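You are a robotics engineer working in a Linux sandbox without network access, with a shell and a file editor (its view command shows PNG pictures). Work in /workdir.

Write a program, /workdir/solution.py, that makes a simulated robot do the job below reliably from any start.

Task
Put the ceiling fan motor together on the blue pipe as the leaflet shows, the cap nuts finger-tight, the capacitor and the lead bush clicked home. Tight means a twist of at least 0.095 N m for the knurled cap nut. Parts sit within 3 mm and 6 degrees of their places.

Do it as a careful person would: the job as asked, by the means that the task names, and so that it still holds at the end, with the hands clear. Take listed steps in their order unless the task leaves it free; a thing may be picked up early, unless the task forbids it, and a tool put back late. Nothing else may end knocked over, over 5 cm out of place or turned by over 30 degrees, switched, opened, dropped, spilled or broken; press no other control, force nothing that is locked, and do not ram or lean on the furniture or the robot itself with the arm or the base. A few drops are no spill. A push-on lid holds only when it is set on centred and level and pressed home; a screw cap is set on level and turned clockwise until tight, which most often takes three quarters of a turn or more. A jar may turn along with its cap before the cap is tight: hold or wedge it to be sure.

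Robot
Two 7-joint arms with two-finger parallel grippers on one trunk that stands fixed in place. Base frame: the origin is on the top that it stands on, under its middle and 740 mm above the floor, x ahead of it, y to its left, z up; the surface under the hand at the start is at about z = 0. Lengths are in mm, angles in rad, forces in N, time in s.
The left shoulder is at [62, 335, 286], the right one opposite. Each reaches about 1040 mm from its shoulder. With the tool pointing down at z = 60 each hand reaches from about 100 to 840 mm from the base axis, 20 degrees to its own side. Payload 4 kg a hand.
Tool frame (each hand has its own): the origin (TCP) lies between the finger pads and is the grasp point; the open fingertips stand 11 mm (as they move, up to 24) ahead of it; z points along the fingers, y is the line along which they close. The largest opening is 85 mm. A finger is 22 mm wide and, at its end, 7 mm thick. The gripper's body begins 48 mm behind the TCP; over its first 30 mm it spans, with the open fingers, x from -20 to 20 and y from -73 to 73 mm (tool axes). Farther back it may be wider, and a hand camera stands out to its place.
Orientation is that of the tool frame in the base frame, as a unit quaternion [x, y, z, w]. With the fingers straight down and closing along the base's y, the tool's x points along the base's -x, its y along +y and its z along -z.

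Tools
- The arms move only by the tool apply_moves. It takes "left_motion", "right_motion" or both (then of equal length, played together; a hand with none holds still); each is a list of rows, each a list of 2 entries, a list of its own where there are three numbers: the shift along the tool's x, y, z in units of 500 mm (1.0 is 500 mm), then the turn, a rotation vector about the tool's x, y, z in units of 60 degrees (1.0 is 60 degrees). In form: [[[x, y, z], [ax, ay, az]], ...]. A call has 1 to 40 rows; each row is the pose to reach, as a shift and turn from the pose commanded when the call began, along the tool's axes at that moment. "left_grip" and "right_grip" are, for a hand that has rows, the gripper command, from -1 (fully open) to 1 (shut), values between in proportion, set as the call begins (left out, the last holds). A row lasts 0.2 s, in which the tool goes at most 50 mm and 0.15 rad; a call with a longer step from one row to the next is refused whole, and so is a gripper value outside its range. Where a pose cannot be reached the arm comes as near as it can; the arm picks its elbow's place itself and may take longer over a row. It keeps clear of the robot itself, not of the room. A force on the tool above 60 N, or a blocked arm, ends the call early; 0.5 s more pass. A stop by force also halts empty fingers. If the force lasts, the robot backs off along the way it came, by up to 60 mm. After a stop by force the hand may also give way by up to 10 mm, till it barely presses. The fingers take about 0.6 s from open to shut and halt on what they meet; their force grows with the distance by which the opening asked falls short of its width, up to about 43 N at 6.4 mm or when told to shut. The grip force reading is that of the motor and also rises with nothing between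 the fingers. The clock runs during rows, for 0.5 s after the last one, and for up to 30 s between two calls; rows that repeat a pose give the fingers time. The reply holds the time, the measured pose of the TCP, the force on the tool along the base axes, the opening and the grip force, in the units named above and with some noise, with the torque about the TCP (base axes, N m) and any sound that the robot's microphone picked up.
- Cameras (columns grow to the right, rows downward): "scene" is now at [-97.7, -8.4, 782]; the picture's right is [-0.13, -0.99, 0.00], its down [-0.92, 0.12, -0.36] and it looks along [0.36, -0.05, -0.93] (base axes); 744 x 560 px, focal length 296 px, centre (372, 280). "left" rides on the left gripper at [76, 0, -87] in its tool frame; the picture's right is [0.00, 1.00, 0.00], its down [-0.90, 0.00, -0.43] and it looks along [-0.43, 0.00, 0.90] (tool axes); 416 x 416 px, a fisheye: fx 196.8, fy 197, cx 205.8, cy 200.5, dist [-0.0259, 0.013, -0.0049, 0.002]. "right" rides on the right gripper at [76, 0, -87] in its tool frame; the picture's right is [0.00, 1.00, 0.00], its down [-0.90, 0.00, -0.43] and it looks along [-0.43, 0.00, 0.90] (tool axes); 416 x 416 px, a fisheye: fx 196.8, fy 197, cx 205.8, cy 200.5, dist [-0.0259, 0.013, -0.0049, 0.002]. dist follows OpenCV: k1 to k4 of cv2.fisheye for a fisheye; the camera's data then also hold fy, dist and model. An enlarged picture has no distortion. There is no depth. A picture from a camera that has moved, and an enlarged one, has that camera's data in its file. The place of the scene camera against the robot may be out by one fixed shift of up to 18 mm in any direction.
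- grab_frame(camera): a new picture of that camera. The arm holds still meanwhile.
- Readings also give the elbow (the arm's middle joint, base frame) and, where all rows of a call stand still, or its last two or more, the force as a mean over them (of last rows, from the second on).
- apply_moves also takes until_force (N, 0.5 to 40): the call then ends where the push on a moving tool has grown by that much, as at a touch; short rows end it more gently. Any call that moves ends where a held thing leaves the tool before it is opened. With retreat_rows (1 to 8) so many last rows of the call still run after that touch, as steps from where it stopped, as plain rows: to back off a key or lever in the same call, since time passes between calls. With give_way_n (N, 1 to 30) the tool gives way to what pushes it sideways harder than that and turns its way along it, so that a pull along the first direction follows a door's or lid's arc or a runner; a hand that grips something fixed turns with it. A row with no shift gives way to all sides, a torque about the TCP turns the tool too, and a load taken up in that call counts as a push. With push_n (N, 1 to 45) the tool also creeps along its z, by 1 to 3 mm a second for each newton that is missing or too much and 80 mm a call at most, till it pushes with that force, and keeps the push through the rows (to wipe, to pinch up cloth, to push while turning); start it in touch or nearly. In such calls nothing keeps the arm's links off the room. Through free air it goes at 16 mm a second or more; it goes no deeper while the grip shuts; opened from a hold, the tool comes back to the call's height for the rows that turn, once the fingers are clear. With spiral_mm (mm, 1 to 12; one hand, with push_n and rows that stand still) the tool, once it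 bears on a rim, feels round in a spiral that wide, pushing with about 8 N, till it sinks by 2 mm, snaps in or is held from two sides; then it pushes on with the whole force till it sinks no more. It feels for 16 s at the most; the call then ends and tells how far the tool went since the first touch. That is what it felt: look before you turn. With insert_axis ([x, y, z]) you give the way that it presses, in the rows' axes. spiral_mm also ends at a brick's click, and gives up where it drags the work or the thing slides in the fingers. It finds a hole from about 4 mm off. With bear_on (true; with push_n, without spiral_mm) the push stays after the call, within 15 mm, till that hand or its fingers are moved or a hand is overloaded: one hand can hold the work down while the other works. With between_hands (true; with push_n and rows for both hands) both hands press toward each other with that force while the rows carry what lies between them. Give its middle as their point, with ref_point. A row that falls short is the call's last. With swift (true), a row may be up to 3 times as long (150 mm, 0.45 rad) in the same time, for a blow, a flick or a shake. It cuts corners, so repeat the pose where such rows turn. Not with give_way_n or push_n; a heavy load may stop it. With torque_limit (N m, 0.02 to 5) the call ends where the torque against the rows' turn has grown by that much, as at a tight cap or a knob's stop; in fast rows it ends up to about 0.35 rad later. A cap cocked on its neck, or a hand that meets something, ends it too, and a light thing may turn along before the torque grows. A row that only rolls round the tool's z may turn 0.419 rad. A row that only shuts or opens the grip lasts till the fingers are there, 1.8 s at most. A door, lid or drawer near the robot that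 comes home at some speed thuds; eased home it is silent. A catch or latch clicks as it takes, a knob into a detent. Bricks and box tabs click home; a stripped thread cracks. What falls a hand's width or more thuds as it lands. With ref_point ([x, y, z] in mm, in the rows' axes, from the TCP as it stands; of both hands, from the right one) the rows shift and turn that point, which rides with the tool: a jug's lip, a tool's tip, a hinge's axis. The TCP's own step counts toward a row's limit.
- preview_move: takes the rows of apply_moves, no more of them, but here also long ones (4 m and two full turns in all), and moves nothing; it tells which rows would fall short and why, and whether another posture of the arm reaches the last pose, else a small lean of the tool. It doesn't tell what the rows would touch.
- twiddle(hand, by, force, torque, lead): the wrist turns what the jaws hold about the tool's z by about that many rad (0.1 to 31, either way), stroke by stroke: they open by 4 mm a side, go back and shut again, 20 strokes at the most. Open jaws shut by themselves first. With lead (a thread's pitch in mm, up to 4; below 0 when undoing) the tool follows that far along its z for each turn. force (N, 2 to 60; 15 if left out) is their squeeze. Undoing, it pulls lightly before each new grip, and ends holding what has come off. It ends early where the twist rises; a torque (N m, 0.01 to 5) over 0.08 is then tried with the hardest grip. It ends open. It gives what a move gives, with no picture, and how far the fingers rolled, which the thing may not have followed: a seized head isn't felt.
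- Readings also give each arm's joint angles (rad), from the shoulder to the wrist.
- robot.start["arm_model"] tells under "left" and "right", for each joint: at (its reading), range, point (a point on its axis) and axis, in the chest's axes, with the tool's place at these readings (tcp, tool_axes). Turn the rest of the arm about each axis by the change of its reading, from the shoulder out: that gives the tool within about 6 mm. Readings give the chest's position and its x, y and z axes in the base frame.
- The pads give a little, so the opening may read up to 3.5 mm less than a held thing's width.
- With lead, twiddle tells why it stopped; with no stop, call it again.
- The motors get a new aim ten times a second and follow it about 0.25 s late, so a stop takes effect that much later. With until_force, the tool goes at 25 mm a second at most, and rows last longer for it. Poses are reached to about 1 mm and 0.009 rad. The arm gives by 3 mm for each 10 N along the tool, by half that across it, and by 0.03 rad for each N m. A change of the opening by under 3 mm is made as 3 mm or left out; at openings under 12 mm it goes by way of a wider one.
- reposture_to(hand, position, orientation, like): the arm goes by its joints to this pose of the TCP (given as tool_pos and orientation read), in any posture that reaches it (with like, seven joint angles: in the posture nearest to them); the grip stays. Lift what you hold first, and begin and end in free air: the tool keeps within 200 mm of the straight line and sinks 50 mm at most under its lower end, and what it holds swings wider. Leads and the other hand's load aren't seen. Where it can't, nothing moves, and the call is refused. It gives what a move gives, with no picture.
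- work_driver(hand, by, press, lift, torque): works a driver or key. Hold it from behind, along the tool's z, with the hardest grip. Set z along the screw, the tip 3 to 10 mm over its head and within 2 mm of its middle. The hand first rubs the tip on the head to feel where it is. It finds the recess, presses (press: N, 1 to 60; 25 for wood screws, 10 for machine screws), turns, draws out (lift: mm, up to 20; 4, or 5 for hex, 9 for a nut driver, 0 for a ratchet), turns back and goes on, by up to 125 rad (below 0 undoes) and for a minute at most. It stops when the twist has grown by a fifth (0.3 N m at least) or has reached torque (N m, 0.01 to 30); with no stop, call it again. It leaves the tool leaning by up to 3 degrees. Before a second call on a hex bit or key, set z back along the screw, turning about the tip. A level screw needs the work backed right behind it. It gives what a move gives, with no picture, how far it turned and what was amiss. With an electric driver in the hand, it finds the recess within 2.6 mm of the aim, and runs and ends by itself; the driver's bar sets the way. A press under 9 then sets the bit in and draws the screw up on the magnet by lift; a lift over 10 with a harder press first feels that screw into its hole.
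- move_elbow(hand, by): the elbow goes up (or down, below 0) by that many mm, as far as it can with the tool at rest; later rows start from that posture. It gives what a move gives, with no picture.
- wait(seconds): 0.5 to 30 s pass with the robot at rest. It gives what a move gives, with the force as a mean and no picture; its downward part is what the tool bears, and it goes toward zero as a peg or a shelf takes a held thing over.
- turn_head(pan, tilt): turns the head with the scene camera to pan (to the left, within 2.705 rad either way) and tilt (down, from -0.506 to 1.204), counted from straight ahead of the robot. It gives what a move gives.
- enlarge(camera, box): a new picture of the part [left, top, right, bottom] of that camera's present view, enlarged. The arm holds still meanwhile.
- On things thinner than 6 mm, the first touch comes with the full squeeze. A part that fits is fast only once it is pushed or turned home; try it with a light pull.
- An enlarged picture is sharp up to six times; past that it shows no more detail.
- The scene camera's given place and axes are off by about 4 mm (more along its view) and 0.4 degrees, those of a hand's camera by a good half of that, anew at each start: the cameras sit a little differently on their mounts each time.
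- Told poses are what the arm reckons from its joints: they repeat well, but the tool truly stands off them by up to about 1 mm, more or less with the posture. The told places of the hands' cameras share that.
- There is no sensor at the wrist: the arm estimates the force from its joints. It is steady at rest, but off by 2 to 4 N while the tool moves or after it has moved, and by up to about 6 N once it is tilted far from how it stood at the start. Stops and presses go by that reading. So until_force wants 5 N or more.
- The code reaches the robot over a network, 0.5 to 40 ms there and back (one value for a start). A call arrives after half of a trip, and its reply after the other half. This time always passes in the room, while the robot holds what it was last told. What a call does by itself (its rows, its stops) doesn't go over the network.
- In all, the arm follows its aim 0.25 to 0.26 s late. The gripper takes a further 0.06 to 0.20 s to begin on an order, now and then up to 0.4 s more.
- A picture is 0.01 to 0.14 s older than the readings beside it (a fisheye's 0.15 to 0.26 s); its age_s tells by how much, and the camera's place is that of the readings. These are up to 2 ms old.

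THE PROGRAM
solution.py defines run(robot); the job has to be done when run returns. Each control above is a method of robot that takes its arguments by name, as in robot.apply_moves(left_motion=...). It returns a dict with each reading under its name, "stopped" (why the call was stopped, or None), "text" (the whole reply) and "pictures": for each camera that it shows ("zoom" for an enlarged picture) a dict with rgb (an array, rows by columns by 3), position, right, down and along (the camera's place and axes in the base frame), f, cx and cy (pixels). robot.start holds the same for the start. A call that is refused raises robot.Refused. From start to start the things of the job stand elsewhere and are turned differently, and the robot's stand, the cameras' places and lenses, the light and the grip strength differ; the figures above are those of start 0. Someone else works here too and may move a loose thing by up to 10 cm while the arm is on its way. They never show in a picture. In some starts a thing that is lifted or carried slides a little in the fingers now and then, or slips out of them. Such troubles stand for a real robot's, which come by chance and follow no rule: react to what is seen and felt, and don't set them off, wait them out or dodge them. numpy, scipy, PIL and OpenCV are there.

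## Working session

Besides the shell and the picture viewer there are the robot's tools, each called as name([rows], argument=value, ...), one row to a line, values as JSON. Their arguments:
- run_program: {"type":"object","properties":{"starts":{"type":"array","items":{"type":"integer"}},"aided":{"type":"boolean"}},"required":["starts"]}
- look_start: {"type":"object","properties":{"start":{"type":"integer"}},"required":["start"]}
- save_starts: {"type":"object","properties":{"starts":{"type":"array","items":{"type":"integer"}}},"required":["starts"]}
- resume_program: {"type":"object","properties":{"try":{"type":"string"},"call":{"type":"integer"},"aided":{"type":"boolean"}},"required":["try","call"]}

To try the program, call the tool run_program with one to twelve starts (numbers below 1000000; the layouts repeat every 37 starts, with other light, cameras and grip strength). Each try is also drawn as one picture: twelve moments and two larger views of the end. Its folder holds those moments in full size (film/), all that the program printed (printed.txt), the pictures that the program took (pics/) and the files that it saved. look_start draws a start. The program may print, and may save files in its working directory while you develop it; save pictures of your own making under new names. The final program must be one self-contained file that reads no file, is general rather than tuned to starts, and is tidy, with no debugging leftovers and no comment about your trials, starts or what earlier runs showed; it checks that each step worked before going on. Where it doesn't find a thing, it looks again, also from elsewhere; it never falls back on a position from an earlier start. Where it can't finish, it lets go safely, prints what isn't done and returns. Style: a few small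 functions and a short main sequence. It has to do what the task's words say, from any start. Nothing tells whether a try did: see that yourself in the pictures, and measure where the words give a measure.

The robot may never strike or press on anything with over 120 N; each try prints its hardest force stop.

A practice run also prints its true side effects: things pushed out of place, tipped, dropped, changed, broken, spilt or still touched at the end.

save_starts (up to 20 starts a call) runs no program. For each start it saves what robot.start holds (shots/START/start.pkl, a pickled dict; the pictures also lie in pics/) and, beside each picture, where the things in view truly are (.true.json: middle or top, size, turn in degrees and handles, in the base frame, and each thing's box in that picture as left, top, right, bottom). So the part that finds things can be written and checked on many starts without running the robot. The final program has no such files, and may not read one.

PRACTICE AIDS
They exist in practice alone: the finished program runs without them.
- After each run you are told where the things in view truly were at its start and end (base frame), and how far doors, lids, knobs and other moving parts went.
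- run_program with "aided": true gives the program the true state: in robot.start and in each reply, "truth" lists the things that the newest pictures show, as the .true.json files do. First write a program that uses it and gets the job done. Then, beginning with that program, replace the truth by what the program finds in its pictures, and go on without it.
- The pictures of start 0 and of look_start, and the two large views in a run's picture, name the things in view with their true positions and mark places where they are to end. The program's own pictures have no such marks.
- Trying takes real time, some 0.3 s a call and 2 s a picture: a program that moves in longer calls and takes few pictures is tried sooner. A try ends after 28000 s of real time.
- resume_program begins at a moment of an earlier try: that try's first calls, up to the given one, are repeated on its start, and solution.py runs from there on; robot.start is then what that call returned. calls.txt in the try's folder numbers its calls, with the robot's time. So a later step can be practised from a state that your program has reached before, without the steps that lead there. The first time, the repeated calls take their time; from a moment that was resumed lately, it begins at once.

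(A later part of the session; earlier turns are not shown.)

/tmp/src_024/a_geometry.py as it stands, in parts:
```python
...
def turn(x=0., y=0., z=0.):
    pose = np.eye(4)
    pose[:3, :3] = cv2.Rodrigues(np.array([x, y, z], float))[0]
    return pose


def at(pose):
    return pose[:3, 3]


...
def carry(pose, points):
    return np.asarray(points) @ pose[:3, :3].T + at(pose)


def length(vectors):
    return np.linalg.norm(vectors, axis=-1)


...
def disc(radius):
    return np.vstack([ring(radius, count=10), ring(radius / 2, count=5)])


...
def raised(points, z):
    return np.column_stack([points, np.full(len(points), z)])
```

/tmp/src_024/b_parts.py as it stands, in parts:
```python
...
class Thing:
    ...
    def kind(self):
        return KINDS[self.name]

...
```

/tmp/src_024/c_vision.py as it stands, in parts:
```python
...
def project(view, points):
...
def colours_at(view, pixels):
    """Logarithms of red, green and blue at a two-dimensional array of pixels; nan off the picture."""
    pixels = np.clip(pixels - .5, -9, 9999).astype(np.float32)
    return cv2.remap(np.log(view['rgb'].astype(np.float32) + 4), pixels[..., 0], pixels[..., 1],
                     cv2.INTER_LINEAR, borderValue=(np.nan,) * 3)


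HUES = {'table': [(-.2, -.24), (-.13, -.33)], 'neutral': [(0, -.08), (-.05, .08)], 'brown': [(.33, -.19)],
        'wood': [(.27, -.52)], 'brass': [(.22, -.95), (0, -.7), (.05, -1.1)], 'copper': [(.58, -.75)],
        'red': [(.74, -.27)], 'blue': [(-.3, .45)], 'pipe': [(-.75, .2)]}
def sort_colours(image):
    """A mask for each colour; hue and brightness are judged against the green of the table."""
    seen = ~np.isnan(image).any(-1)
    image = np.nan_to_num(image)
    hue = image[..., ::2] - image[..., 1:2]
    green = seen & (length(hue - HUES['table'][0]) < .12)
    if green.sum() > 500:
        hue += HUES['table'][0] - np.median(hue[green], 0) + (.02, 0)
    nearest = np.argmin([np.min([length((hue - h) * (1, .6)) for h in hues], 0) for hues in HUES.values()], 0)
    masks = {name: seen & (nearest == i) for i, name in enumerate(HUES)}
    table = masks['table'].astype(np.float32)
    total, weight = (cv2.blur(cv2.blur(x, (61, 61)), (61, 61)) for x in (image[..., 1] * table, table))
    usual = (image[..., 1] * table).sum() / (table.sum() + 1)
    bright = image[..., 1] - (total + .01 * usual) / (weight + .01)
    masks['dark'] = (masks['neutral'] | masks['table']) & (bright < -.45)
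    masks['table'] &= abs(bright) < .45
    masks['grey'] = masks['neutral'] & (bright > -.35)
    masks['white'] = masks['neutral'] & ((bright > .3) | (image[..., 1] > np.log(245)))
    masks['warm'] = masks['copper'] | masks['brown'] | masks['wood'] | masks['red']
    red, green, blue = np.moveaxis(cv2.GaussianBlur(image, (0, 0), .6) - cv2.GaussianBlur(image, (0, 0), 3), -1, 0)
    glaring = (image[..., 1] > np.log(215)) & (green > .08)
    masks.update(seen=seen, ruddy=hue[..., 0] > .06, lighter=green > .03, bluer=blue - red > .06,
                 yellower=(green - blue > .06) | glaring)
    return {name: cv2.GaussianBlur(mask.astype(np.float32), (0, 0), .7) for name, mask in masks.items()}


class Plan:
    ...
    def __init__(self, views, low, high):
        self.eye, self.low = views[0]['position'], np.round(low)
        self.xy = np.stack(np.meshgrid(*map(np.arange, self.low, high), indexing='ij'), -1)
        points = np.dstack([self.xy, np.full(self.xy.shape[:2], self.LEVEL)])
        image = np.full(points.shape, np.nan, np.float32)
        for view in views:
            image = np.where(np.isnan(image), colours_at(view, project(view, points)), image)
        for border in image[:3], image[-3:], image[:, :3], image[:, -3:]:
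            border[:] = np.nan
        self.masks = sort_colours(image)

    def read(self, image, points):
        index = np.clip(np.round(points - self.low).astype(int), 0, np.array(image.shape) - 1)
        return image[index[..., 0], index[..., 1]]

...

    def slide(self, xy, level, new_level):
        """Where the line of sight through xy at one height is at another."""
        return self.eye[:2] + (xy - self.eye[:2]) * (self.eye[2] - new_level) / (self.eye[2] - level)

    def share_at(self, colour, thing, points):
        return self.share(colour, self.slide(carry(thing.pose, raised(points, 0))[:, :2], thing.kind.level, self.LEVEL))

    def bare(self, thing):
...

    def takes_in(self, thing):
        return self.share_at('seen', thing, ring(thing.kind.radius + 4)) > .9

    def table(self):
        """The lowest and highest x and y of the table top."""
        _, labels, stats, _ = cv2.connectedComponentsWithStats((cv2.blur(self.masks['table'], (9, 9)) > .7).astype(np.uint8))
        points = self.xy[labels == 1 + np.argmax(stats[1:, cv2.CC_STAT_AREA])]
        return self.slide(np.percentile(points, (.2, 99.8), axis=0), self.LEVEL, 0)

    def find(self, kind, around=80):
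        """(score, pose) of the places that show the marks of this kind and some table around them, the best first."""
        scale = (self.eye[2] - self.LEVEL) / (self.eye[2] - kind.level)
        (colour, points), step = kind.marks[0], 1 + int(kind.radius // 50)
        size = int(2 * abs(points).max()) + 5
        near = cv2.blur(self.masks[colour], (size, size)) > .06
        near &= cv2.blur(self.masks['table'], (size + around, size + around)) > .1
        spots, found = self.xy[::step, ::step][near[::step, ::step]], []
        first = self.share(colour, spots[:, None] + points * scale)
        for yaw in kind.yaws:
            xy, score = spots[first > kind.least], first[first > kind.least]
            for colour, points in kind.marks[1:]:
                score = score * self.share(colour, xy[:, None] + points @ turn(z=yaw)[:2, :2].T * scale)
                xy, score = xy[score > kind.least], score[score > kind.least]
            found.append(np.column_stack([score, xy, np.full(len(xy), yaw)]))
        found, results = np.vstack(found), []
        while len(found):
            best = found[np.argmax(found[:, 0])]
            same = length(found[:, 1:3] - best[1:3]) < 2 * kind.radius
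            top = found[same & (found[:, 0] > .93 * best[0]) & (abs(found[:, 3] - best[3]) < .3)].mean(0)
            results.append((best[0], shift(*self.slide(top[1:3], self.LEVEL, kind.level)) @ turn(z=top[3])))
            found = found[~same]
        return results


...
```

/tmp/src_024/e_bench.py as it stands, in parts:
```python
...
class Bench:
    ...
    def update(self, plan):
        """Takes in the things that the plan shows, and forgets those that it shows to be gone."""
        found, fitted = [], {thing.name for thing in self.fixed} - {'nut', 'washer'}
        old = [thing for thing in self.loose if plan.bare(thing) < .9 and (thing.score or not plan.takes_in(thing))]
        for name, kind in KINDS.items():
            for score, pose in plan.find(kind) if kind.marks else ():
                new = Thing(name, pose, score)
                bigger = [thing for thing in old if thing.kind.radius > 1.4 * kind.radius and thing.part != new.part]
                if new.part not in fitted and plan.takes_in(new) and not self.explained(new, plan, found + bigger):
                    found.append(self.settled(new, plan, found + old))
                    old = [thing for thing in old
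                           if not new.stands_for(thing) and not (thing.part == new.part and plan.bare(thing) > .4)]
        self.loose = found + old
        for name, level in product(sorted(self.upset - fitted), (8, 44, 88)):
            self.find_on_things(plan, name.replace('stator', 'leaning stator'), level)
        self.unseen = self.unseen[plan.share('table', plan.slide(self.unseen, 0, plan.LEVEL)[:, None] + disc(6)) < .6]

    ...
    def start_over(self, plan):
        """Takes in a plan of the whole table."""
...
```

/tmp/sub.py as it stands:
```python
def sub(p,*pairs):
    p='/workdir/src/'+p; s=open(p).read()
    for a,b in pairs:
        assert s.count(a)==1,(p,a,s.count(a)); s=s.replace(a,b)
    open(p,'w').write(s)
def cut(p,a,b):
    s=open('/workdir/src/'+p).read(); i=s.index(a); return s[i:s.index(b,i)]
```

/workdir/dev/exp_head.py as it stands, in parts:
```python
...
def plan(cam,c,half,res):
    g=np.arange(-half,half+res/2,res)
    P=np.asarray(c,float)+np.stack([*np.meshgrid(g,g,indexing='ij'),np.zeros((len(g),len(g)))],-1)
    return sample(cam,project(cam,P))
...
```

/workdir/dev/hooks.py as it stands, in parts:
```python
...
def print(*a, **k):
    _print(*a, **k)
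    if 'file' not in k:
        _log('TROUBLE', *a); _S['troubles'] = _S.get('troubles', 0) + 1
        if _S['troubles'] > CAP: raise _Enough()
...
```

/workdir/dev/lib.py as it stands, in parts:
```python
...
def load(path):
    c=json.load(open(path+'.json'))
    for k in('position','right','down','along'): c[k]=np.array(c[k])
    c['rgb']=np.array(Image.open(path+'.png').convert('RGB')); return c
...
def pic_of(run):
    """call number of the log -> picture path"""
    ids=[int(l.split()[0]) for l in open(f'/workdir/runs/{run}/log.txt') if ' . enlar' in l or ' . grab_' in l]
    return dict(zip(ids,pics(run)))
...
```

run_program(starts=[20,21,22,23,24,25,26,27,28,29,30,31], aided=true)

```text
start 20: the program ran to its end; ended at 1512 s after 502 calls; force stops 0; side effects: none; picture: runs/024_start20/film.png
truly, at the start (base frame, mm): black-sealed bearing middle [499.0, 8.0, 5.0], turned -25.0 degrees; rewound fan stator middle [383.0, -387.0, 59.0], turned -79.0 degrees; brass spacer middle [225.0, 13.0, 5.0], turned -114.0 degrees; blue-sealed bearing middle [219.0, -192.0, 6.0], turned -157.0 degrees; brown top cover middle [462.0, 305.0, 12.0], turned -108.0 degrees; red fibre washer middle [209.0, 304.0, 17.0], turned -63.0 degrees; red fibre washer middle [227.0, 268.0, 17.0], turned -63.0 degrees; capacitor clip middle [570.0, -281.0, 8.0], turned -35.0 degrees; white running capacitor middle [135.0, -230.0, 14.0], turned 54.0 degrees; black lead bush middle [226.0, 74.0, 7.0], turned 46.0 degrees; studded rotor housing middle [385.0, -5.0, 68.0], turned -90.0 degrees; washer rest middle [236.0, 250.0, 8.0], turned -63.0 degrees; stator rest middle [425.0, -205.0, 13.0], turned -90.0 degrees
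truly, at the end (base frame, mm): black-sealed bearing middle [384.0, -4.0, 49.0], turned 0.0 degrees; rewound fan stator middle [384.0, -4.0, 104.0], turned 41.0 degrees; brass spacer middle [384.0, -4.0, 86.0], turned -127.0 degrees; blue-sealed bearing middle [384.0, -4.0, 96.0], turned -147.0 degrees; brown top cover middle [385.0, -3.0, 95.0], turned 179.0 degrees; red fibre washer middle [331.0, -57.0, 88.0], turned -138.0 degrees; capacitor clip middle [384.0, -23.0, 119.0], turned -90.0 degrees; knurled cap nut middle [331.0, -57.0, 97.0], turned 102.0 degrees; knurled cap nut middle [332.0, 50.0, 97.0], turned -122.0 degrees; white running capacitor middle [384.0, -36.0, 139.0], turned -151.0 degrees; black lead bush middle [384.0, -4.0, 160.0], turned 45.0 degrees

start 21: the program ran to its end; ended at 1964 s after 702 calls; force stops 0; side effects: none; picture: runs/024_start21/film.png
truly, at the start (base frame, mm): black-sealed bearing middle [344.0, -132.0, 5.0], turned -16.0 degrees; rewound fan stator middle [184.0, -12.0, 60.0], turned 117.0 degrees; brass spacer middle [390.0, 126.0, 5.0], turned 69.0 degrees; blue-sealed bearing middle [138.0, 234.0, 6.0], turned -131.0 degrees; brown top cover middle [753.0, -126.0, 12.0], turned 4.0 degrees; capacitor clip middle [72.0, -176.0, 8.0], turned 115.0 degrees; knurled cap nut middle [319.0, -16.0, 8.0], turned -94.0 degrees; white running capacitor middle [171.0, 109.0, 14.0], turned -142.0 degrees; black lead bush middle [401.0, -149.0, 7.0], turned -162.0 degrees; motor leaflet middle [414.0, -301.0, 133.0], turned 178.0 degrees; studded rotor housing middle [445.0, -35.0, 68.0], turned -180.0 degrees; stator rest middle [208.0, -89.0, 13.0], turned 180.0 degrees; washer rest middle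 [704.0, 102.0, 8.0], turned -166.0 degrees
truly, at the end (base frame, mm): black-sealed bearing middle [447.0, -35.0, 49.0], turned -11.0 degrees; rewound fan stator middle [447.0, -35.0, 104.0], turned 62.0 degrees; brass spacer middle [447.0, -36.0, 86.0], turned 61.0 degrees; blue-sealed bearing middle [447.0, -35.0, 96.0], turned 50.0 degrees; brown top cover middle [447.0, -36.0, 95.0], turned 1.0 degrees; red fibre washer middle [393.0, 18.0, 88.0], turned 138.0 degrees; red fibre washer middle [394.0, -89.0, 88.0], turned -134.0 degrees; capacitor clip middle [428.0, -35.0, 119.0], turned 180.0 degrees; knurled cap nut middle [393.0, 18.0, 97.0], turned 132.0 degrees; knurled cap nut middle [394.0, -89.0, 97.0], turned 164.0 degrees; white running capacitor middle [414.0, -35.0, 139.0], turned -168.0 degrees; black lead bush middle [447.0, -35.0, 160.0], turned 157.0 degrees
spacer: the fingers did not get it
nut: it did not run down tight

start 22: the program ran to its end; ended at 1800 s after 759 calls; force stops 0; side effects: none; picture: runs/024_start22/film.png
truly, at the start (base frame, mm): rewound fan stator middle [169.0, -153.0, 60.0], turned -93.0 degrees; brass spacer middle [396.0, 122.0, 5.0], turned 164.0 degrees; blue-sealed bearing middle [364.0, -49.0, 6.0], turned 146.0 degrees; brown top cover middle [363.0, 362.0, 12.0], turned 105.0 degrees; red fibre washer middle [173.0, 380.0, 17.0], turned -78.0 degrees; red fibre washer middle [181.0, 341.0, 17.0], turned -78.0 degrees; red fibre washer middle [189.0, 302.0, 17.0], turned -78.0 degrees; red fibre washer middle [197.0, 263.0, 17.0], turned -78.0 degrees; capacitor clip middle [424.0, -165.0, 8.0], turned 23.0 degrees; knurled cap nut middle [229.0, 167.0, 8.0], turned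 -30.0 degrees; knurled cap nut middle [106.0, 57.0, 8.0], turned -159.0 degrees; knurled cap nut middle [102.0, 259.0, 8.0], turned -152.0 degrees; knurled cap nut middle [276.0, 175.0, 8.0], turned -145.0 degrees; white running capacitor middle [288.0, -234.0, 14.0], turned -124.0 degrees; black lead bush middle [72.0, -254.0, 7.0], turned 106.0 degrees; stator rest middle [325.0, -155.0, 13.0], turned -90.0 degrees
truly, at the end (base frame, mm): rewound fan stator middle [287.0, 46.0, 104.0], turned 175.0 degrees; brass spacer middle [287.0, 46.0, 86.0], turned 120.0 degrees; blue-sealed bearing middle [287.0, 46.0, 96.0], turned 127.0 degrees; brown top cover middle [287.0, 46.0, 95.0], turned 88.0 degrees; red fibre washer middle [174.0, 381.0, 17.0], turned -78.0 degrees; red fibre washer middle [231.0, -6.0, 89.0], turned -132.0 degrees; red fibre washer middle [235.0, 101.0, 89.0], turned -49.0 degrees; red fibre washer middle [337.0, -8.0, 89.0], turned -48.0 degrees; capacitor clip middle [424.0, -165.0, 8.0], turned 23.0 degrees; knurled cap nut middle [229.0, 167.0, 8.0], turned -30.0 degrees; knurled cap nut middle [106.0, 57.0, 8.0], turned -159.0 degrees; knurled cap nut middle [102.0, 259.0, 8.0], turned -152.0 degrees; knurled cap nut middle [276.0, 175.0, 8.0], turned -145.0 degrees; white running capacitor middle [288.0, -234.0, 14.0], turned -124.0 degrees; black lead bush middle [72.0, -254.0, 7.0], turned 106.0 degrees; washer rest middle [186.0, 323.0, 8.0], turned -78.0 degrees
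washer: the arm cannot get there
washer: the arm cannot get there
washer: the fingers did not get it
washer: the arm finds no way there
washer: the arm cannot get there
washer: the arm finds no way there
washer: the arm cannot get there
washer: the arm cannot get there
washer: the arm cannot get there
washer: the arm cannot get there
washer: the arm cannot get there
washer: the arm cannot get there
washer: the arm cannot get there
washer: the arm cannot get there
washer: the arm cannot get there
washer: the arm cannot get there
washer: the arm cannot get there
washer: the arm cannot get there
washer: the arm cannot get there
washer: the arm cannot get there
washer: the arm cannot get there
washer: the arm cannot get there
washer: the arm cannot get there
washer: the arm cannot get there
washer: the arm cannot get there
washer: the arm cannot get there

start 23: the program ran to its end; ended at 1543 s after 521 calls; force stops 0; side effects: none; picture: runs/024_start23/film.png
truly, at the start (base frame, mm): black-sealed bearing middle [210.0, 23.0, 5.0], turned 149.0 degrees; rewound fan stator middle [493.0, -173.0, 63.0], turned -177.0 degrees; brass spacer middle [304.0, -307.0, 5.0], turned 18.0 degrees; blue-sealed bearing middle [262.0, -123.0, 6.0], turned -95.0 degrees; brown top cover middle [470.0, 300.0, 12.0], turned -83.0 degrees; red fibre washer middle [307.0, 325.0, 17.0], turned -82.0 degrees; red fibre washer middle [312.0, 286.0, 17.0], turned -82.0 degrees; red fibre washer middle [318.0, 246.0, 17.0], turned -82.0 degrees; red fibre washer middle [323.0, 207.0, 17.0], turned -82.0 degrees; capacitor clip middle [511.0, -89.0, 8.0], turned 116.0 degrees; knurled cap nut middle [234.0, 311.0, 8.0], turned 155.0 degrees; knurled cap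 nut middle [531.0, 17.0, 8.0], turned -164.0 degrees; knurled cap nut middle [540.0, 75.0, 8.0], turned -13.0 degrees; knurled cap nut middle [306.0, 62.0, 8.0], turned -90.0 degrees; white running capacitor middle [377.0, -312.0, 14.0], turned 57.0 degrees; black lead bush middle [170.0, 74.0, 7.0], turned 69.0 degrees
truly, at the end (base frame, mm): black-sealed bearing middle [387.0, -4.0, 49.0], turned 133.0 degrees; rewound fan stator middle [387.0, -4.0, 104.0], turned -122.0 degrees; brass spacer middle [387.0, -4.0, 86.0], turned 31.0 degrees; blue-sealed bearing middle [387.0, -4.0, 96.0], turned -86.0 degrees; brown top cover middle [388.0, -4.0, 95.0], turned -90.0 degrees; red fibre washer middle [333.0, -57.0, 88.0], turned -139.0 degrees; red fibre washer middle [441.0, 49.0, 88.0], turned -137.0 degrees; red fibre washer middle [439.0, -58.0, 88.0], turned 136.0 degrees; capacitor clip middle [386.0, -23.0, 119.0], turned -93.0 degrees; knurled cap nut middle [333.0, -57.0, 97.0], turned 112.0 degrees; knurled cap nut middle [440.0, -58.0, 97.0], turned -70.0 degrees; knurled cap nut middle [440.0, 49.0, 97.0], turned -150.0 degrees; white running capacitor middle [385.0, -36.0, 139.0], turned 71.0 degrees; black lead bush middle [387.0, -4.0, 160.0], turned 99.0 degrees

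start 24: the program ran to its end; ended at 2093 s after 767 calls; force stops 0; side effects: none; picture: runs/024_start24/film.png
truly, at the start (base frame, mm): black-sealed bearing middle [298.0, -195.0, 5.0], turned -115.0 degrees; rewound fan stator middle [288.0, -294.0, 59.0], turned -79.0 degrees; brass spacer middle [468.0, -299.0, 5.0], turned -144.0 degrees; blue-sealed bearing middle [181.0, -156.0, 6.0], turned -71.0 degrees; brown top cover middle [467.0, 246.0, 12.0], turned -77.0 degrees; red fibre washer middle [264.0, 287.0, 17.0], turned -83.0 degrees; red fibre washer middle [269.0, 248.0, 17.0], turned -83.0 degrees; red fibre washer middle [274.0, 208.0, 17.0], turned -83.0 degrees; red fibre washer middle [279.0, 168.0, 17.0], turned -83.0 degrees; capacitor clip middle [396.0, -422.0, 8.0], turned 95.0 degrees; knurled cap nut middle [194.0, 31.0, 8.0], turned 7.0 degrees; knurled cap nut middle [200.0, 233.0, 8.0], turned -54.0 degrees; knurled cap nut middle [238.0, 336.0, 8.0], turned 66.0 degrees; white running capacitor middle [627.0, -281.0, 14.0], turned 27.0 degrees; black lead bush middle [496.0, -41.0, 7.0], turned 45.0 degrees; studded rotor housing middle [385.0, -5.0, 68.0], turned -90.0 degrees
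truly, at the end (base frame, mm): black-sealed bearing middle [386.0, -6.0, 49.0], turned -128.0 degrees; rewound fan stator middle [386.0, -6.0, 104.0], turned -18.0 degrees; brass spacer middle [386.0, -6.0, 86.0], turned -63.0 degrees; blue-sealed bearing middle [386.0, -6.0, 96.0], turned -27.0 degrees; brown top cover middle [386.0, -7.0, 95.0], turned -90.0 degrees; red fibre washer middle [438.0, 48.0, 88.0], turned -134.0 degrees; red fibre washer middle [333.0, -60.0, 88.0], turned -134.0 degrees; red fibre washer middle [439.0, -59.0, 88.0], turned -44.0 degrees; red fibre washer middle [332.0, 47.0, 88.0], turned -45.0 degrees; capacitor clip middle [385.0, -25.0, 119.0], turned -93.0 degrees; knurled cap nut middle [439.0, -59.0, 97.0], turned -126.0 degrees; knurled cap nut middle [332.0, 47.0, 97.0], turned 94.0 degrees; knurled cap nut middle [333.0, -60.0, 97.0], turned 87.0 degrees; knurled cap nut middle [439.0, 47.0, 97.0], turned -23.0 degrees; white running capacitor middle [384.0, -39.0, 139.0], turned 98.0 degrees; black lead bush middle [386.0, -6.0, 160.0], turned -22.0 degrees
spacer: the fingers did not get it
nut: it did not run down tight
capacitor: the arm finds no way there

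start 25: the program ran to its end; ended at 1591 s after 558 calls; force stops 0; side effects: none; picture: runs/024_start25/film.png
truly, at the start (base frame, mm): black-sealed bearing middle [276.0, -78.0, 5.0], turned -34.0 degrees; rewound fan stator middle [385.0, -216.0, 59.0], turned 29.0 degrees; brass spacer middle [267.0, -347.0, 5.0], turned -78.0 degrees; blue-sealed bearing middle [489.0, -38.0, 6.0], turned -111.0 degrees; brown top cover middle [450.0, 261.0, 12.0], turned -100.0 degrees; red fibre washer middle [296.0, 335.0, 17.0], turned -86.0 degrees; red fibre washer middle [299.0, 295.0, 17.0], turned -86.0 degrees; red fibre washer middle [301.0, 256.0, 17.0], turned -86.0 degrees; red fibre washer middle [304.0, 216.0, 17.0], turned -86.0 degrees; capacitor clip middle [546.0, -266.0, 8.0], turned 137.0 degrees; knurled cap nut middle [202.0, 216.0, 8.0], turned 91.0 degrees; knurled cap nut middle [201.0, 146.0, 8.0], turned -46.0 degrees; knurled cap nut middle [391.0, 127.0, 8.0], turned 145.0 degrees; knurled cap nut middle [315.0, 79.0, 8.0], turned -44.0 degrees; white running capacitor middle [159.0, -364.0, 14.0], turned -100.0 degrees; black lead bush middle [438.0, 74.0, 7.0], turned 73.0 degrees
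truly, at the end (base frame, mm): black-sealed bearing middle [385.0, -5.0, 49.0], turned -50.0 degrees; rewound fan stator middle [385.0, -5.0, 104.0], turned 105.0 degrees; brass spacer middle [385.0, -5.0, 86.0], turned -93.0 degrees; brown top cover middle [385.0, -5.0, 95.0], turned -90.0 degrees; red fibre washer middle [332.0, 49.0, 88.0], turned 135.0 degrees; capacitor clip middle [384.0, -24.0, 119.0], turned -93.0 degrees; knurled cap nut middle [438.0, -58.0, 97.0], turned 73.0 degrees; knurled cap nut middle [332.0, -58.0, 97.0], turned -77.0 degrees; knurled cap nut middle [332.0, 48.0, 97.0], turned -155.0 degrees; knurled cap nut middle [438.0, 49.0, 97.0], turned 15.0 degrees; white running capacitor middle [383.0, -37.0, 139.0], turned 92.0 degrees; black lead bush middle [385.0, -5.0, 160.0], turned -22.0 degrees

start 26: the program did not end by itself; ended at 115 s after 51 calls; force stops 0; side effects: none; picture: runs/024_start26/film.png
truly, at the start (base frame, mm): black-sealed bearing middle [289.0, -55.0, 5.0], turned -35.0 degrees; rewound fan stator middle [222.0, 54.0, 59.0], turned -164.0 degrees; blue-sealed bearing middle [546.0, -259.0, 6.0], turned -42.0 degrees; brown top cover middle [461.0, 403.0, 12.0], turned -97.0 degrees; capacitor clip middle [266.0, -288.0, 8.0], turned 177.0 degrees; knurled cap nut middle [159.0, 283.0, 8.0], turned 35.0 degrees; knurled cap nut middle [327.0, 166.0, 8.0], turned -113.0 degrees; knurled cap nut middle [373.0, 282.0, 8.0], turned -14.0 degrees; white running capacitor middle [490.0, -74.0, 14.0], turned 123.0 degrees; studded rotor housing middle [385.0, 95.0, 68.0], turned -90.0 degrees; motor leaflet middle [649.0, 80.0, 133.0], turned -94.0 degrees; stator rest middle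 [425.0, -105.0, 13.0], turned -90.0 degrees; washer rest middle [305.0, 297.0, 8.0], turned -102.0 degrees
truly, at the end (base frame, mm): black-sealed bearing middle [289.0, -55.0, 5.0], turned -35.0 degrees; rewound fan stator middle [222.0, 54.0, 59.0], turned -164.0 degrees; blue-sealed bearing middle [546.0, -259.0, 6.0], turned -42.0 degrees; brown top cover middle [461.0, 403.0, 12.0], turned -97.0 degrees; red fibre washer middle [318.0, 356.0, 17.0], turned -102.0 degrees; red fibre washer middle [309.0, 317.0, 17.0], turned -102.0 degrees; capacitor clip middle [266.0, -288.0, 8.0], turned 177.0 degrees; knurled cap nut middle [159.0, 283.0, 8.0], turned 35.0 degrees; knurled cap nut middle [501.0, 67.0, 8.0], turned 10.0 degrees; knurled cap nut middle [327.0, 166.0, 8.0], turned -113.0 degrees; knurled cap nut middle [373.0, 282.0, 8.0], turned -14.0 degrees; white running capacitor middle [490.0, -74.0, 14.0], turned 123.0 degrees

start 27: the program ran to its end; ended at 2206 s after 810 calls; force stops 0; side effects: none; picture: runs/024_start27/film.png
truly, at the start (base frame, mm): black-sealed bearing middle [422.0, 129.0, 5.0], turned 46.0 degrees; rewound fan stator middle [199.0, -166.0, 59.0], turned 96.0 degrees; brass spacer middle [328.0, -141.0, 5.0], turned -175.0 degrees; blue-sealed bearing middle [201.0, 2.0, 6.0], turned 109.0 degrees; brown top cover middle [395.0, 365.0, 12.0], turned -90.0 degrees; red fibre washer middle [248.0, 483.0, 17.0], turned -82.0 degrees; red fibre washer middle [253.0, 443.0, 17.0], turned -82.0 degrees; red fibre washer middle [258.0, 404.0, 17.0], turned -82.0 degrees; red fibre washer middle [264.0, 364.0, 17.0], turned -82.0 degrees; capacitor clip middle [198.0, -72.0, 8.0], turned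 -168.0 degrees; knurled cap nut middle [422.0, 483.0, 8.0], turned -150.0 degrees; knurled cap nut middle [158.0, 247.0, 8.0], turned -119.0 degrees; knurled cap nut middle [207.0, 159.0, 8.0], turned 124.0 degrees; white running capacitor middle [358.0, -268.0, 14.0], turned -131.0 degrees; black lead bush middle [252.0, 246.0, 7.0], turned 39.0 degrees; studded rotor housing middle [335.0, 145.0, 68.0], turned -90.0 degrees
truly, at the end (base frame, mm): black-sealed bearing middle [337.0, 146.0, 49.0], turned 61.0 degrees; rewound fan stator middle [337.0, 146.0, 104.0], turned -173.0 degrees; brass spacer middle [337.0, 146.0, 86.0], turned -143.0 degrees; blue-sealed bearing middle [337.0, 146.0, 96.0], turned 142.0 degrees; brown top cover middle [337.0, 146.0, 95.0], turned -91.0 degrees; red fibre washer middle [391.0, 197.0, 88.0], turned -91.0 degrees; red fibre washer middle [282.0, 93.0, 88.0], turned -128.0 degrees; red fibre washer middle [389.0, 91.0, 88.0], turned 168.0 degrees; red fibre washer middle [285.0, 201.0, 88.0], turned -45.0 degrees; capacitor clip middle [336.0, 127.0, 119.0], turned -94.0 degrees; knurled cap nut middle [285.0, 200.0, 97.0], turned -122.0 degrees; knurled cap nut middle [389.0, 91.0, 97.0], turned 72.0 degrees; knurled cap nut middle [391.0, 198.0, 97.0], turned -130.0 degrees; knurled cap nut middle [282.0, 94.0, 97.0], turned 22.0 degrees; white running capacitor middle [335.0, 114.0, 138.0], turned 100.0 degrees; black lead bush middle [337.0, 146.0, 160.0], turned 144.0 degrees
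housing: stopped (left hand): the held thing left the tool; the commanded pose is now the measured one
stator: the arm finds no way there
washer: stopped (left hand): the held thing left the tool; the commanded pose is now the measured one
washer: stopped (left hand): the held thing left the tool; the commanded pose is now the measured one

start 28: the program did not end by itself; ended at 112 s after 51 calls; force stops 0; side effects: none; picture: runs/024_start28/film.png
truly, at the start (base frame, mm): black-sealed bearing middle [169.0, 20.0, 5.0], turned 61.0 degrees; rewound fan stator middle [451.0, -324.0, 58.0], turned 115.0 degrees; brass spacer middle [519.0, 59.0, 5.0], turned -38.0 degrees; blue-sealed bearing middle [208.0, -294.0, 6.0], turned 179.0 degrees; brown top cover middle [479.0, 416.0, 12.0], turned 81.0 degrees; red fibre washer middle [256.0, 374.0, 17.0], turned -85.0 degrees; red fibre washer middle [259.0, 335.0, 17.0], turned -85.0 degrees; red fibre washer middle [263.0, 295.0, 17.0], turned -85.0 degrees; red fibre washer middle [266.0, 255.0, 17.0], turned -85.0 degrees; capacitor clip middle [604.0, -240.0, 8.0], turned -66.0 degrees; knurled cap nut middle [482.0, 222.0, 8.0], turned -169.0 degrees; knurled cap nut middle [279.0, 88.0, 8.0], turned 52.0 degrees; knurled cap nut middle [315.0, 332.0, 8.0], turned -112.0 degrees; knurled cap nut middle [488.0, 257.0, 8.0], turned -4.0 degrees; white running capacitor middle [271.0, -163.0, 14.0], turned -72.0 degrees; black lead bush middle [158.0, 252.0, 7.0], turned -34.0 degrees
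truly, at the end (base frame, mm): black-sealed bearing middle [169.0, 20.0, 5.0], turned 61.0 degrees; rewound fan stator middle [451.0, -324.0, 58.0], turned 115.0 degrees; brass spacer middle [519.0, 59.0, 5.0], turned -38.0 degrees; blue-sealed bearing middle [208.0, -294.0, 6.0], turned 179.0 degrees; brown top cover middle [479.0, 416.0, 12.0], turned 81.0 degrees; red fibre washer middle [256.0, 374.0, 17.0], turned -85.0 degrees; red fibre washer middle [259.0, 335.0, 17.0], turned -85.0 degrees; red fibre washer middle [263.0, 295.0, 17.0], turned -85.0 degrees; red fibre washer middle [266.0, 255.0, 17.0], turned -85.0 degrees; capacitor clip middle [604.0, -240.0, 8.0], turned -66.0 degrees; knurled cap nut middle [482.0, 222.0, 8.0], turned -169.0 degrees; knurled cap nut middle [279.0, 88.0, 8.0], turned 52.0 degrees; knurled cap nut middle [315.0, 332.0, 8.0], turned -112.0 degrees; knurled cap nut middle [488.0, 257.0, 8.0], turned -4.0 degrees; white running capacitor middle [271.0, -163.0, 14.0], turned -72.0 degrees; black lead bush middle [158.0, 252.0, 7.0], turned -34.0 degrees

start 29: the program did not end by itself; ended at 113 s after 51 calls; force stops 0; side effects: none; picture: runs/024_start29/film.png
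truly, at the start (base frame, mm): rewound fan stator middle [239.0, -187.0, 59.0], turned 48.0 degrees; brass spacer middle [399.0, -88.0, 5.0], turned -18.0 degrees; blue-sealed bearing middle [127.0, -125.0, 6.0], turned 165.0 degrees; brown top cover middle [465.0, 311.0, 12.0], turned 84.0 degrees; red fibre washer middle [275.0, 194.0, 17.0], turned -115.0 degrees; red fibre washer middle [258.0, 158.0, 17.0], turned -115.0 degrees; red fibre washer middle [241.0, 122.0, 17.0], turned -115.0 degrees; red fibre washer middle [224.0, 86.0, 17.0], turned -115.0 degrees; capacitor clip middle [458.0, -389.0, 8.0], turned 148.0 degrees; knurled cap nut middle [501.0, 142.0, 8.0], turned -89.0 degrees; knurled cap nut middle [474.0, -37.0, 8.0], turned 82.0 degrees; knurled cap nut middle [241.0, 4.0, 8.0], turned -147.0 degrees; white running capacitor middle [426.0, -192.0, 14.0], turned -48.0 degrees; black lead bush middle [191.0, -24.0, 7.0], turned -155.0 degrees; motor leaflet middle [629.0, -16.0, 133.0], turned -90.0 degrees; studded rotor housing middle [335.0, -5.0, 68.0], turned -90.0 degrees
truly, at the end (base frame, mm): rewound fan stator middle [239.0, -187.0, 59.0], turned 48.0 degrees; brass spacer middle [399.0, -88.0, 5.0], turned -18.0 degrees; blue-sealed bearing middle [127.0, -125.0, 6.0], turned 165.0 degrees; brown top cover middle [465.0, 311.0, 12.0], turned 84.0 degrees; red fibre washer middle [275.0, 194.0, 17.0], turned -115.0 degrees; red fibre washer middle [258.0, 158.0, 17.0], turned -115.0 degrees; red fibre washer middle [241.0, 122.0, 17.0], turned -115.0 degrees; red fibre washer middle [224.0, 86.0, 17.0], turned -115.0 degrees; capacitor clip middle [458.0, -389.0, 8.0], turned 148.0 degrees; knurled cap nut middle [501.0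, 142.0, 8.0], turned -89.0 degrees; knurled cap nut middle [474.0, -37.0, 8.0], turned 82.0 degrees; white running capacitor middle [426.0, -192.0, 14.0], turned -48.0 degrees; black lead bush middle [191.0, -24.0, 7.0], turned -155.0 degrees

start 30: the program ran to its end; ended at 1703 s after 614 calls; force stops 0; side effects: none; picture: runs/024_start30/film.png
truly, at the start (base frame, mm): black-sealed bearing middle [510.0, -78.0, 5.0], turned -5.0 degrees; rewound fan stator middle [177.0, -99.0, 59.0], turned 91.0 degrees; brass spacer middle [297.0, -236.0, 5.0], turned 98.0 degrees; blue-sealed bearing middle [249.0, 12.0, 6.0], turned -66.0 degrees; brown top cover middle [447.0, 295.0, 12.0], turned -87.0 degrees; capacitor clip middle [497.0, 82.0, 8.0], turned -163.0 degrees; knurled cap nut middle [224.0, 64.0, 8.0], turned -6.0 degrees; knurled cap nut middle [244.0, 341.0, 8.0], turned 78.0 degrees; knurled cap nut middle [260.0, 190.0, 8.0], turned 13.0 degrees; knurled cap nut middle [280.0, 81.0, 8.0], turned 125.0 degrees; white running capacitor middle [450.0, -196.0, 14.0], turned 29.0 degrees; black lead bush middle [270.0, -68.0, 7.0], turned -86.0 degrees; studded rotor housing middle [385.0, 95.0, 68.0], turned -90.0 degrees; washer rest middle [309.0, 287.0, 8.0], turned -89.0 degrees; stator rest middle [425.0, -105.0, 13.0], turned -90.0 degrees; motor leaflet middle [679.0, 95.0, 133.0], turned -90.0 degrees
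truly, at the end (base frame, mm): black-sealed bearing middle [385.0, 95.0, 49.0], turned -6.0 degrees; rewound fan stator middle [385.0, 95.0, 104.0], turned -177.0 degrees; brass spacer middle [385.0, 95.0, 86.0], turned 133.0 degrees; blue-sealed bearing middle [385.0, 95.0, 96.0], turned -65.0 degrees; brown top cover middle [385.0, 95.0, 95.0], turned -90.0 degrees; capacitor clip middle [497.0, 82.0, 8.0], turned -163.0 degrees; knurled cap nut middle [452.0, -4.0, 6.0], turned -6.0 degrees; knurled cap nut middle [332.0, 42.0, 97.0], turned 102.0 degrees; knurled cap nut middle [438.0, 42.0, 97.0], turned -32.0 degrees; knurled cap nut middle [332.0, 148.0, 97.0], turned 57.0 degrees; white running capacitor middle [450.0, -196.0, 14.0], turned 29.0 degrees; black lead bush middle [270.0, -68.0, 7.0], turned -86.0 degrees
nut: it did not run down tight
nut: the fingers did not get it
Stopped, since no nut was found where it can be taken. Not fitted: nut, clip, capacitor, bush

start 31: the program ran to its end; ended at 1850 s after 636 calls; force stops 0; side effects: none; picture: runs/024_start31/film.png
truly, at the start (base frame, mm): black-sealed bearing middle [478.0, 20.0, 5.0], turned -167.0 degrees; rewound fan stator middle [541.0, -407.0, 59.0], turned -72.0 degrees; brass spacer middle [355.0, -258.0, 5.0], turned -93.0 degrees; blue-sealed bearing middle [104.0, -198.0, 6.0], turned 71.0 degrees; brown top cover middle [445.0, 165.0, 12.0], turned -90.0 degrees; red fibre washer middle [320.0, 264.0, 17.0], turned -99.0 degrees; red fibre washer middle [314.0, 225.0, 17.0], turned -99.0 degrees; red fibre washer middle [308.0, 185.0, 17.0], turned -99.0 degrees; red fibre washer middle [302.0, 146.0, 17.0], turned -99.0 degrees; capacitor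 clip middle [270.0, -83.0, 8.0], turned 89.0 degrees; knurled cap nut middle [573.0, 248.0, 8.0], turned 61.0 degrees; knurled cap nut middle [240.0, 17.0, 8.0], turned 47.0 degrees; knurled cap nut middle [271.0, 69.0, 8.0], turned 19.0 degrees; white running capacitor middle [322.0, -420.0, 14.0], turned -33.0 degrees; black lead bush middle [301.0, -281.0, 7.0], turned 147.0 degrees; studded rotor housing middle [385.0, -55.0, 68.0], turned -90.0 degrees
truly, at the end (base frame, mm): black-sealed bearing middle [386.0, -56.0, 49.0], turned -178.0 degrees; rewound fan stator middle [386.0, -57.0, 104.0], turned 41.0 degrees; brass spacer middle [386.0, -57.0, 86.0], turned 24.0 degrees; blue-sealed bearing middle [386.0, -56.0, 96.0], turned 119.0 degrees; brown top cover middle [386.0, -57.0, 95.0], turned 0.0 degrees; red fibre washer middle [439.0, -4.0, 88.0], turned -137.0 degrees; red fibre washer middle [333.0, -3.0, 88.0], turned -45.0 degrees; red fibre washer middle [332.0, -110.0, 88.0], turned -141.0 degrees; red fibre washer middle [439.0, -110.0, 88.0], turned -46.0 degrees; capacitor clip middle [384.0, -76.0, 119.0], turned -94.0 degrees; knurled cap nut middle [439.0, -3.0, 97.0], turned -77.0 degrees; knurled cap nut middle [439.0, -110.0, 97.0], turned 157.0 degrees; knurled cap nut middle [332.0, -110.0, 97.0], turned 7.0 degrees; knurled cap nut middle [332.0, -3.0, 97.0], turned 157.0 degrees; white running capacitor middle [384.0, -89.0, 139.0], turned 99.0 degrees; black lead bush middle [386.0, -57.0, 160.0], turned 113.0 degrees
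cover: it did not go down into its place
cover: it did not go down into its place
```

```bash
cd /workdir; for s in 26 28 29; do ls runs/024_start$s; tail -3 runs/024_start$s/log.txt | cut -c1-200; cat runs/024_start$s/printed.txt | tail; tail -2 runs/024_start$s/calls.txt; done; dmesg 2>/dev/null | tail -8; free -m; nproc; for r in runs/024_*; do echo $r $(stat -c '%y' $r/log.txt | cut -c12-19); done
```

```text
calls.txt
film
film.png
fits.pkl
log.txt
pics
printed.txt
solution.py
  49    115     . enlar {'camera': 'scene'} 
  50    115     . enlar {'camera': 'scene'} 
  51    115     . enlar {'camera': 'scene'} 
50 115.0 s enlarge
51 115.0 s enlarge
calls.txt
film
film.png
fits.pkl
log.txt
pics
printed.txt
solution.py
  49    112     . enlar {'camera': 'scene'} 
  50    112     . enlar {'camera': 'scene'} 
  51    112     . enlar {'camera': 'scene'} 
50 112.1 s enlarge
51 112.1 s enlarge
calls.txt
film
film.png
fits.pkl
log.txt
pics
printed.txt
solution.py
  49    112     . enlar {'camera': 'scene'} 
  50    112     . enlar {'camera': 'scene'} 
  51    112     . enlar {'camera': 'scene'} 
50 112.5 s enlarge
51 112.5 s enlarge
               total        used        free      shared  buff/cache   available
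Mem:            3984         358        3642          13         214        3625
Swap:              0           0           0
2
runs/024_start20 13:48:37
runs/024_start21 13:58:52
runs/024_start22 13:36:28
runs/024_start23 13:50:13
runs/024_start24 14:01:27
runs/024_start25 13:48:38
runs/024_start26 12:57:02
runs/024_start27 14:01:32
runs/024_start28 12:57:26
runs/024_start29 12:57:29
runs/024_start30 13:47:10
runs/024_start31 13:55:58
```

```bash
cd /workdir && python3 - <<'E'
exec(open('/tmp/sub.py').read())
sub('c_vision.py',
("""    green = seen & (length(hue - HUES['table'][0]) < .12)
""","""    green = seen & (length(hue - np.float32(HUES['table'][0])) < .12)
"""),
("""    nearest = np.argmin([np.min([length((hue - h) * (1, .6)) for h in hues], 0) for hues in HUES.values()], 0)
    masks = {name: seen & (nearest == i) for i, name in enumerate(HUES)}
""","""    nearest, least = np.zeros(seen.shape, np.uint8), np.full(seen.shape, np.inf, np.float32)
    for i, hues in enumerate(HUES.values()):
        for red, blue in hues:
            distance = (hue[..., 0] - red) ** 2 + .36 * (hue[..., 1] - blue) ** 2
            nearest[distance < least], least = i, np.minimum(distance, least)
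    masks = {name: seen & (nearest == i) for i, name in enumerate(HUES)}
"""),
('''    """A mask for each colour; hue''','''    """A mask (0 to 255) for each colour; hue'''),
("cv2.GaussianBlur(mask.astype(np.float32), (0, 0), .7)","cv2.GaussianBlur(mask * np.uint8(255), (0, 0), .7)"),
(cut('c_vision.py',"        self.xy = np.stack(np.meshgrid","    def slide("),
'''        axes = (np.arange(a, b, dtype=np.float32) for a, b in zip(self.low, high))
        self.xy = np.stack(np.meshgrid(*axes, indexing='ij'), -1)
        image = np.full((*self.xy.shape[:2], 3), np.nan, np.float32)
        for view, row in product(views, range(3, len(image) - 3, 200)):
            strip = np.s_[row:min(row + 200, len(image) - 3), 3:-3]
            colours = colours_at(view, project(view, np.insert(self.xy[strip], 2, self.LEVEL, -1)))
            image[strip] = np.where(np.isnan(image[strip]), colours, image[strip])
        self.masks = sort_colours(image)

    def index(self, offsets):
        """How far these steps in x and y lead in a flattened mask."""
        return np.round(offsets).astype(int) @ (self.xy.shape[1], 1)

    def share(self, colour, places, points):
        """How much of these points round each place has this colour."""
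        mask, index = self.masks[colour.lstrip('-')], self.index(places - self.low)
        share = sum(mask.take(index + offset, mode='clip').astype(np.float32) for offset in self.index(points)) / 255 / len(points)
        return 1 - share if colour[0] == '-' else share

    def mostly(self, colour, size, share):
        """A mask of the places with more than this share of the colour in a square round them."""
        return cv2.blur(self.masks[colour], (size, size)) > 255 * share

    def clearance(self, places):
        """How far each place is from all that is not bare table."""
        distances = cv2.distanceTransform(self.mostly('table', 7, .5).astype(np.uint8), cv2.DIST_L2, 3)
        return distances.take(self.index(places - self.low), mode='clip')

'''),
("""        return self.share(colour, self.slide(carry(thing.pose, raised(points, 0))[:, :2], thing.kind.level, self.LEVEL))
""","""        places = self.slide(carry(thing.pose, raised(points, 0))[:, :2], thing.kind.level, self.LEVEL)
        return self.share(colour, np.clip(places, self.xy[0, 0], self.xy[-1, -1]), np.zeros((1, 2))).mean()
"""),
("(cv2.blur(self.masks['table'], (9, 9)) > .7).astype(np.uint8)","self.mostly('table', 9, .7).astype(np.uint8)"),
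("""        near = cv2.blur(self.masks[colour], (size, size)) > .06
        near &= cv2.blur(self.masks['table'], (size + around, size + around)) > .1
""","""        near = self.mostly(colour, size, .06) & self.mostly('table', size + around, .1)
"""),
("self.share(colour, spots[:, None] + points * scale)","self.share(colour, spots, points * scale)"),
("self.share(colour, xy[:, None] + points @ turn(z=yaw)[:2, :2].T * scale)","self.share(colour, xy, points @ turn(z=yaw)[:2, :2].T * scale)"))
sub('e_bench.py',("plan.share('table', plan.slide(self.unseen, 0, plan.LEVEL)[:, None] + disc(6)) < .6]","plan.covered(self.unseen)]"))
sub('c_vision.py',("    def takes_in(",'''    def covered(self, places):
        """Whether the table is out of sight at each of these places."""
        places = np.clip(self.slide(places, 0, self.LEVEL), self.xy[0, 0], self.xy[-1, -1])
        return self.share('table', places, disc(6)) < .6

    def takes_in('''))
E
OMP_NUM_THREADS=1 python3 /tmp/mem.py; cat > /tmp/t4.py <<'E'
import glob,types,sys
m=types.ModuleType('old'); sys.modules['old']=m
exec(''.join(open(f).read() for f in sorted(glob.glob('/tmp/src_024/*.py'))),m.__dict__)
exec(open('/workdir/dev/lib.py').read())
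for run in '024_start26','024_start28':
    P=pic_of(run); V=[load(P[i]) for i in sorted(P)[-7:]]
    for M in m.__dict__,globals():
        p=M['Plan'](V[1:]+V[:1],(-200,-750),(1000,800)); b=M['Bench'](p); b.start_over(p)
        print(b.walls.ravel(),len(b.unseen),b.clearance.mean(),'; '.join('%s %.1f,%.1f %.2f'%(t.name[:8],*at(t.pose)[:2],t.score) for t in b.loose))
E
OMP_NUM_THREADS=1 python3 /tmp/t4.py
```

```text
base 97
plan rss 315 peak 207 now 46 0.9s
bench rss 315 peak 71 now 46 0.2s
housing rss 315 peak 56 now 46 0.0s
cover rss 315 peak 56 now 46 0.0s
leaning stator rss 315 peak 51 now 46 0.0s
rail rss 315 peak 51 now 46 0.0s
rest rss 315 peak 51 now 46 0.0s
clip rss 315 peak 58 now 46 0.3s
lying capacitor rss 315 peak 65 now 46 0.6s
blue bearing rss 315 peak 55 now 46 0.0s
black bearing rss 315 peak 66 now 46 0.0s
capacitor rss 315 peak 60 now 46 0.0s
spacer rss 315 peak 52 now 46 0.0s
bush rss 315 peak 51 now 46 0.0s
nut rss 315 peak 51 now 46 0.0s
washer rss 315 peak 51 now 46 0.0s
start_over rss 315 peak 71 now 46 1.4s
hiding 873 rss 315 peak 81 now 46 0.0s
[ -35.21 -532.81  797.44  688.81] 871 34.67604 cover 467.6,388.2 1.00; leaning  225.4,41.9 0.79; rail 312.2,284.6 1.00; rest 423.9,-115.2 0.89; clip 288.0,-298.7 0.83; lying ca 495.7,-82.3 0.75; blue bea 550.2,-271.6 0.77; black be 293.0,-67.0 0.83; nut 378.6,268.1 0.97; nut 165.7,269.9 0.96; nut 332.3,153.3 0.91; washer 323.6,341.4 1.00; washer 306.8,264.2 1.00; washer 298.4,225.4 1.00; washer 315.2,302.8 0.99
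[ -35.21 -532.81  797.44  688.81] 873 34.67604 cover 467.6,388.2 1.00; leaning  225.4,41.9 0.79; rail 312.2,284.6 1.00; rest 423.6,-115.2 0.89; clip 288.0,-298.7 0.84; lying ca 495.7,-82.3 0.75; blue bea 550.2,-271.6 0.77; black be 293.0,-67.0 0.84; nut 378.6,268.1 0.97; nut 165.7,269.9 0.96; nut 332.3,153.3 0.92; washer 323.6,341.4 1.00; washer 306.8,264.2 1.00; washer 298.4,225.4 1.00; washer 315.2,302.8 1.00
[ -44.33 -539.9   794.4   694.89] 915 31.078268 cover 479.0,402.0 1.00; leaning  452.8,-337.6 0.70; rail 258.4,301.3 1.00; rest 419.4,-120.5 1.00; clip 599.5,-240.6 0.90; lying ca 271.6,-176.2 0.90; blue bea 207.3,-311.9 0.79; black be 167.0,4.0 0.85; bush 155.5,236.4 1.00; nut 480.7,207.2 0.96; nut 486.8,242.3 0.95; nut 313.0,316.2 0.94; nut 277.2,71.4 0.85; nut 527.0,43.3 0.80; washer 253.3,359.4 1.00; washer 263.9,239.4 1.00; washer 256.9,319.6 1.00; washer 260.3,279.6 1.00
[ -44.33 -539.9   794.4   694.89] 915 31.078268 cover 479.0,402.0 1.00; leaning  452.8,-337.6 0.70; rail 258.4,301.3 1.00; rest 419.4,-120.5 1.00; clip 599.5,-240.6 0.90; lying ca 271.6,-176.2 0.90; blue bea 207.3,-311.9 0.80; black be 167.0,4.0 0.88; bush 155.5,236.4 1.00; nut 480.7,207.2 0.96; nut 486.8,242.3 0.95; nut 313.0,316.2 0.94; nut 277.2,71.4 0.85; nut 527.0,43.3 0.80; washer 253.4,359.6 1.00; washer 263.9,239.4 1.00; washer 256.9,319.6 1.00; washer 260.3,279.6 1.00
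```

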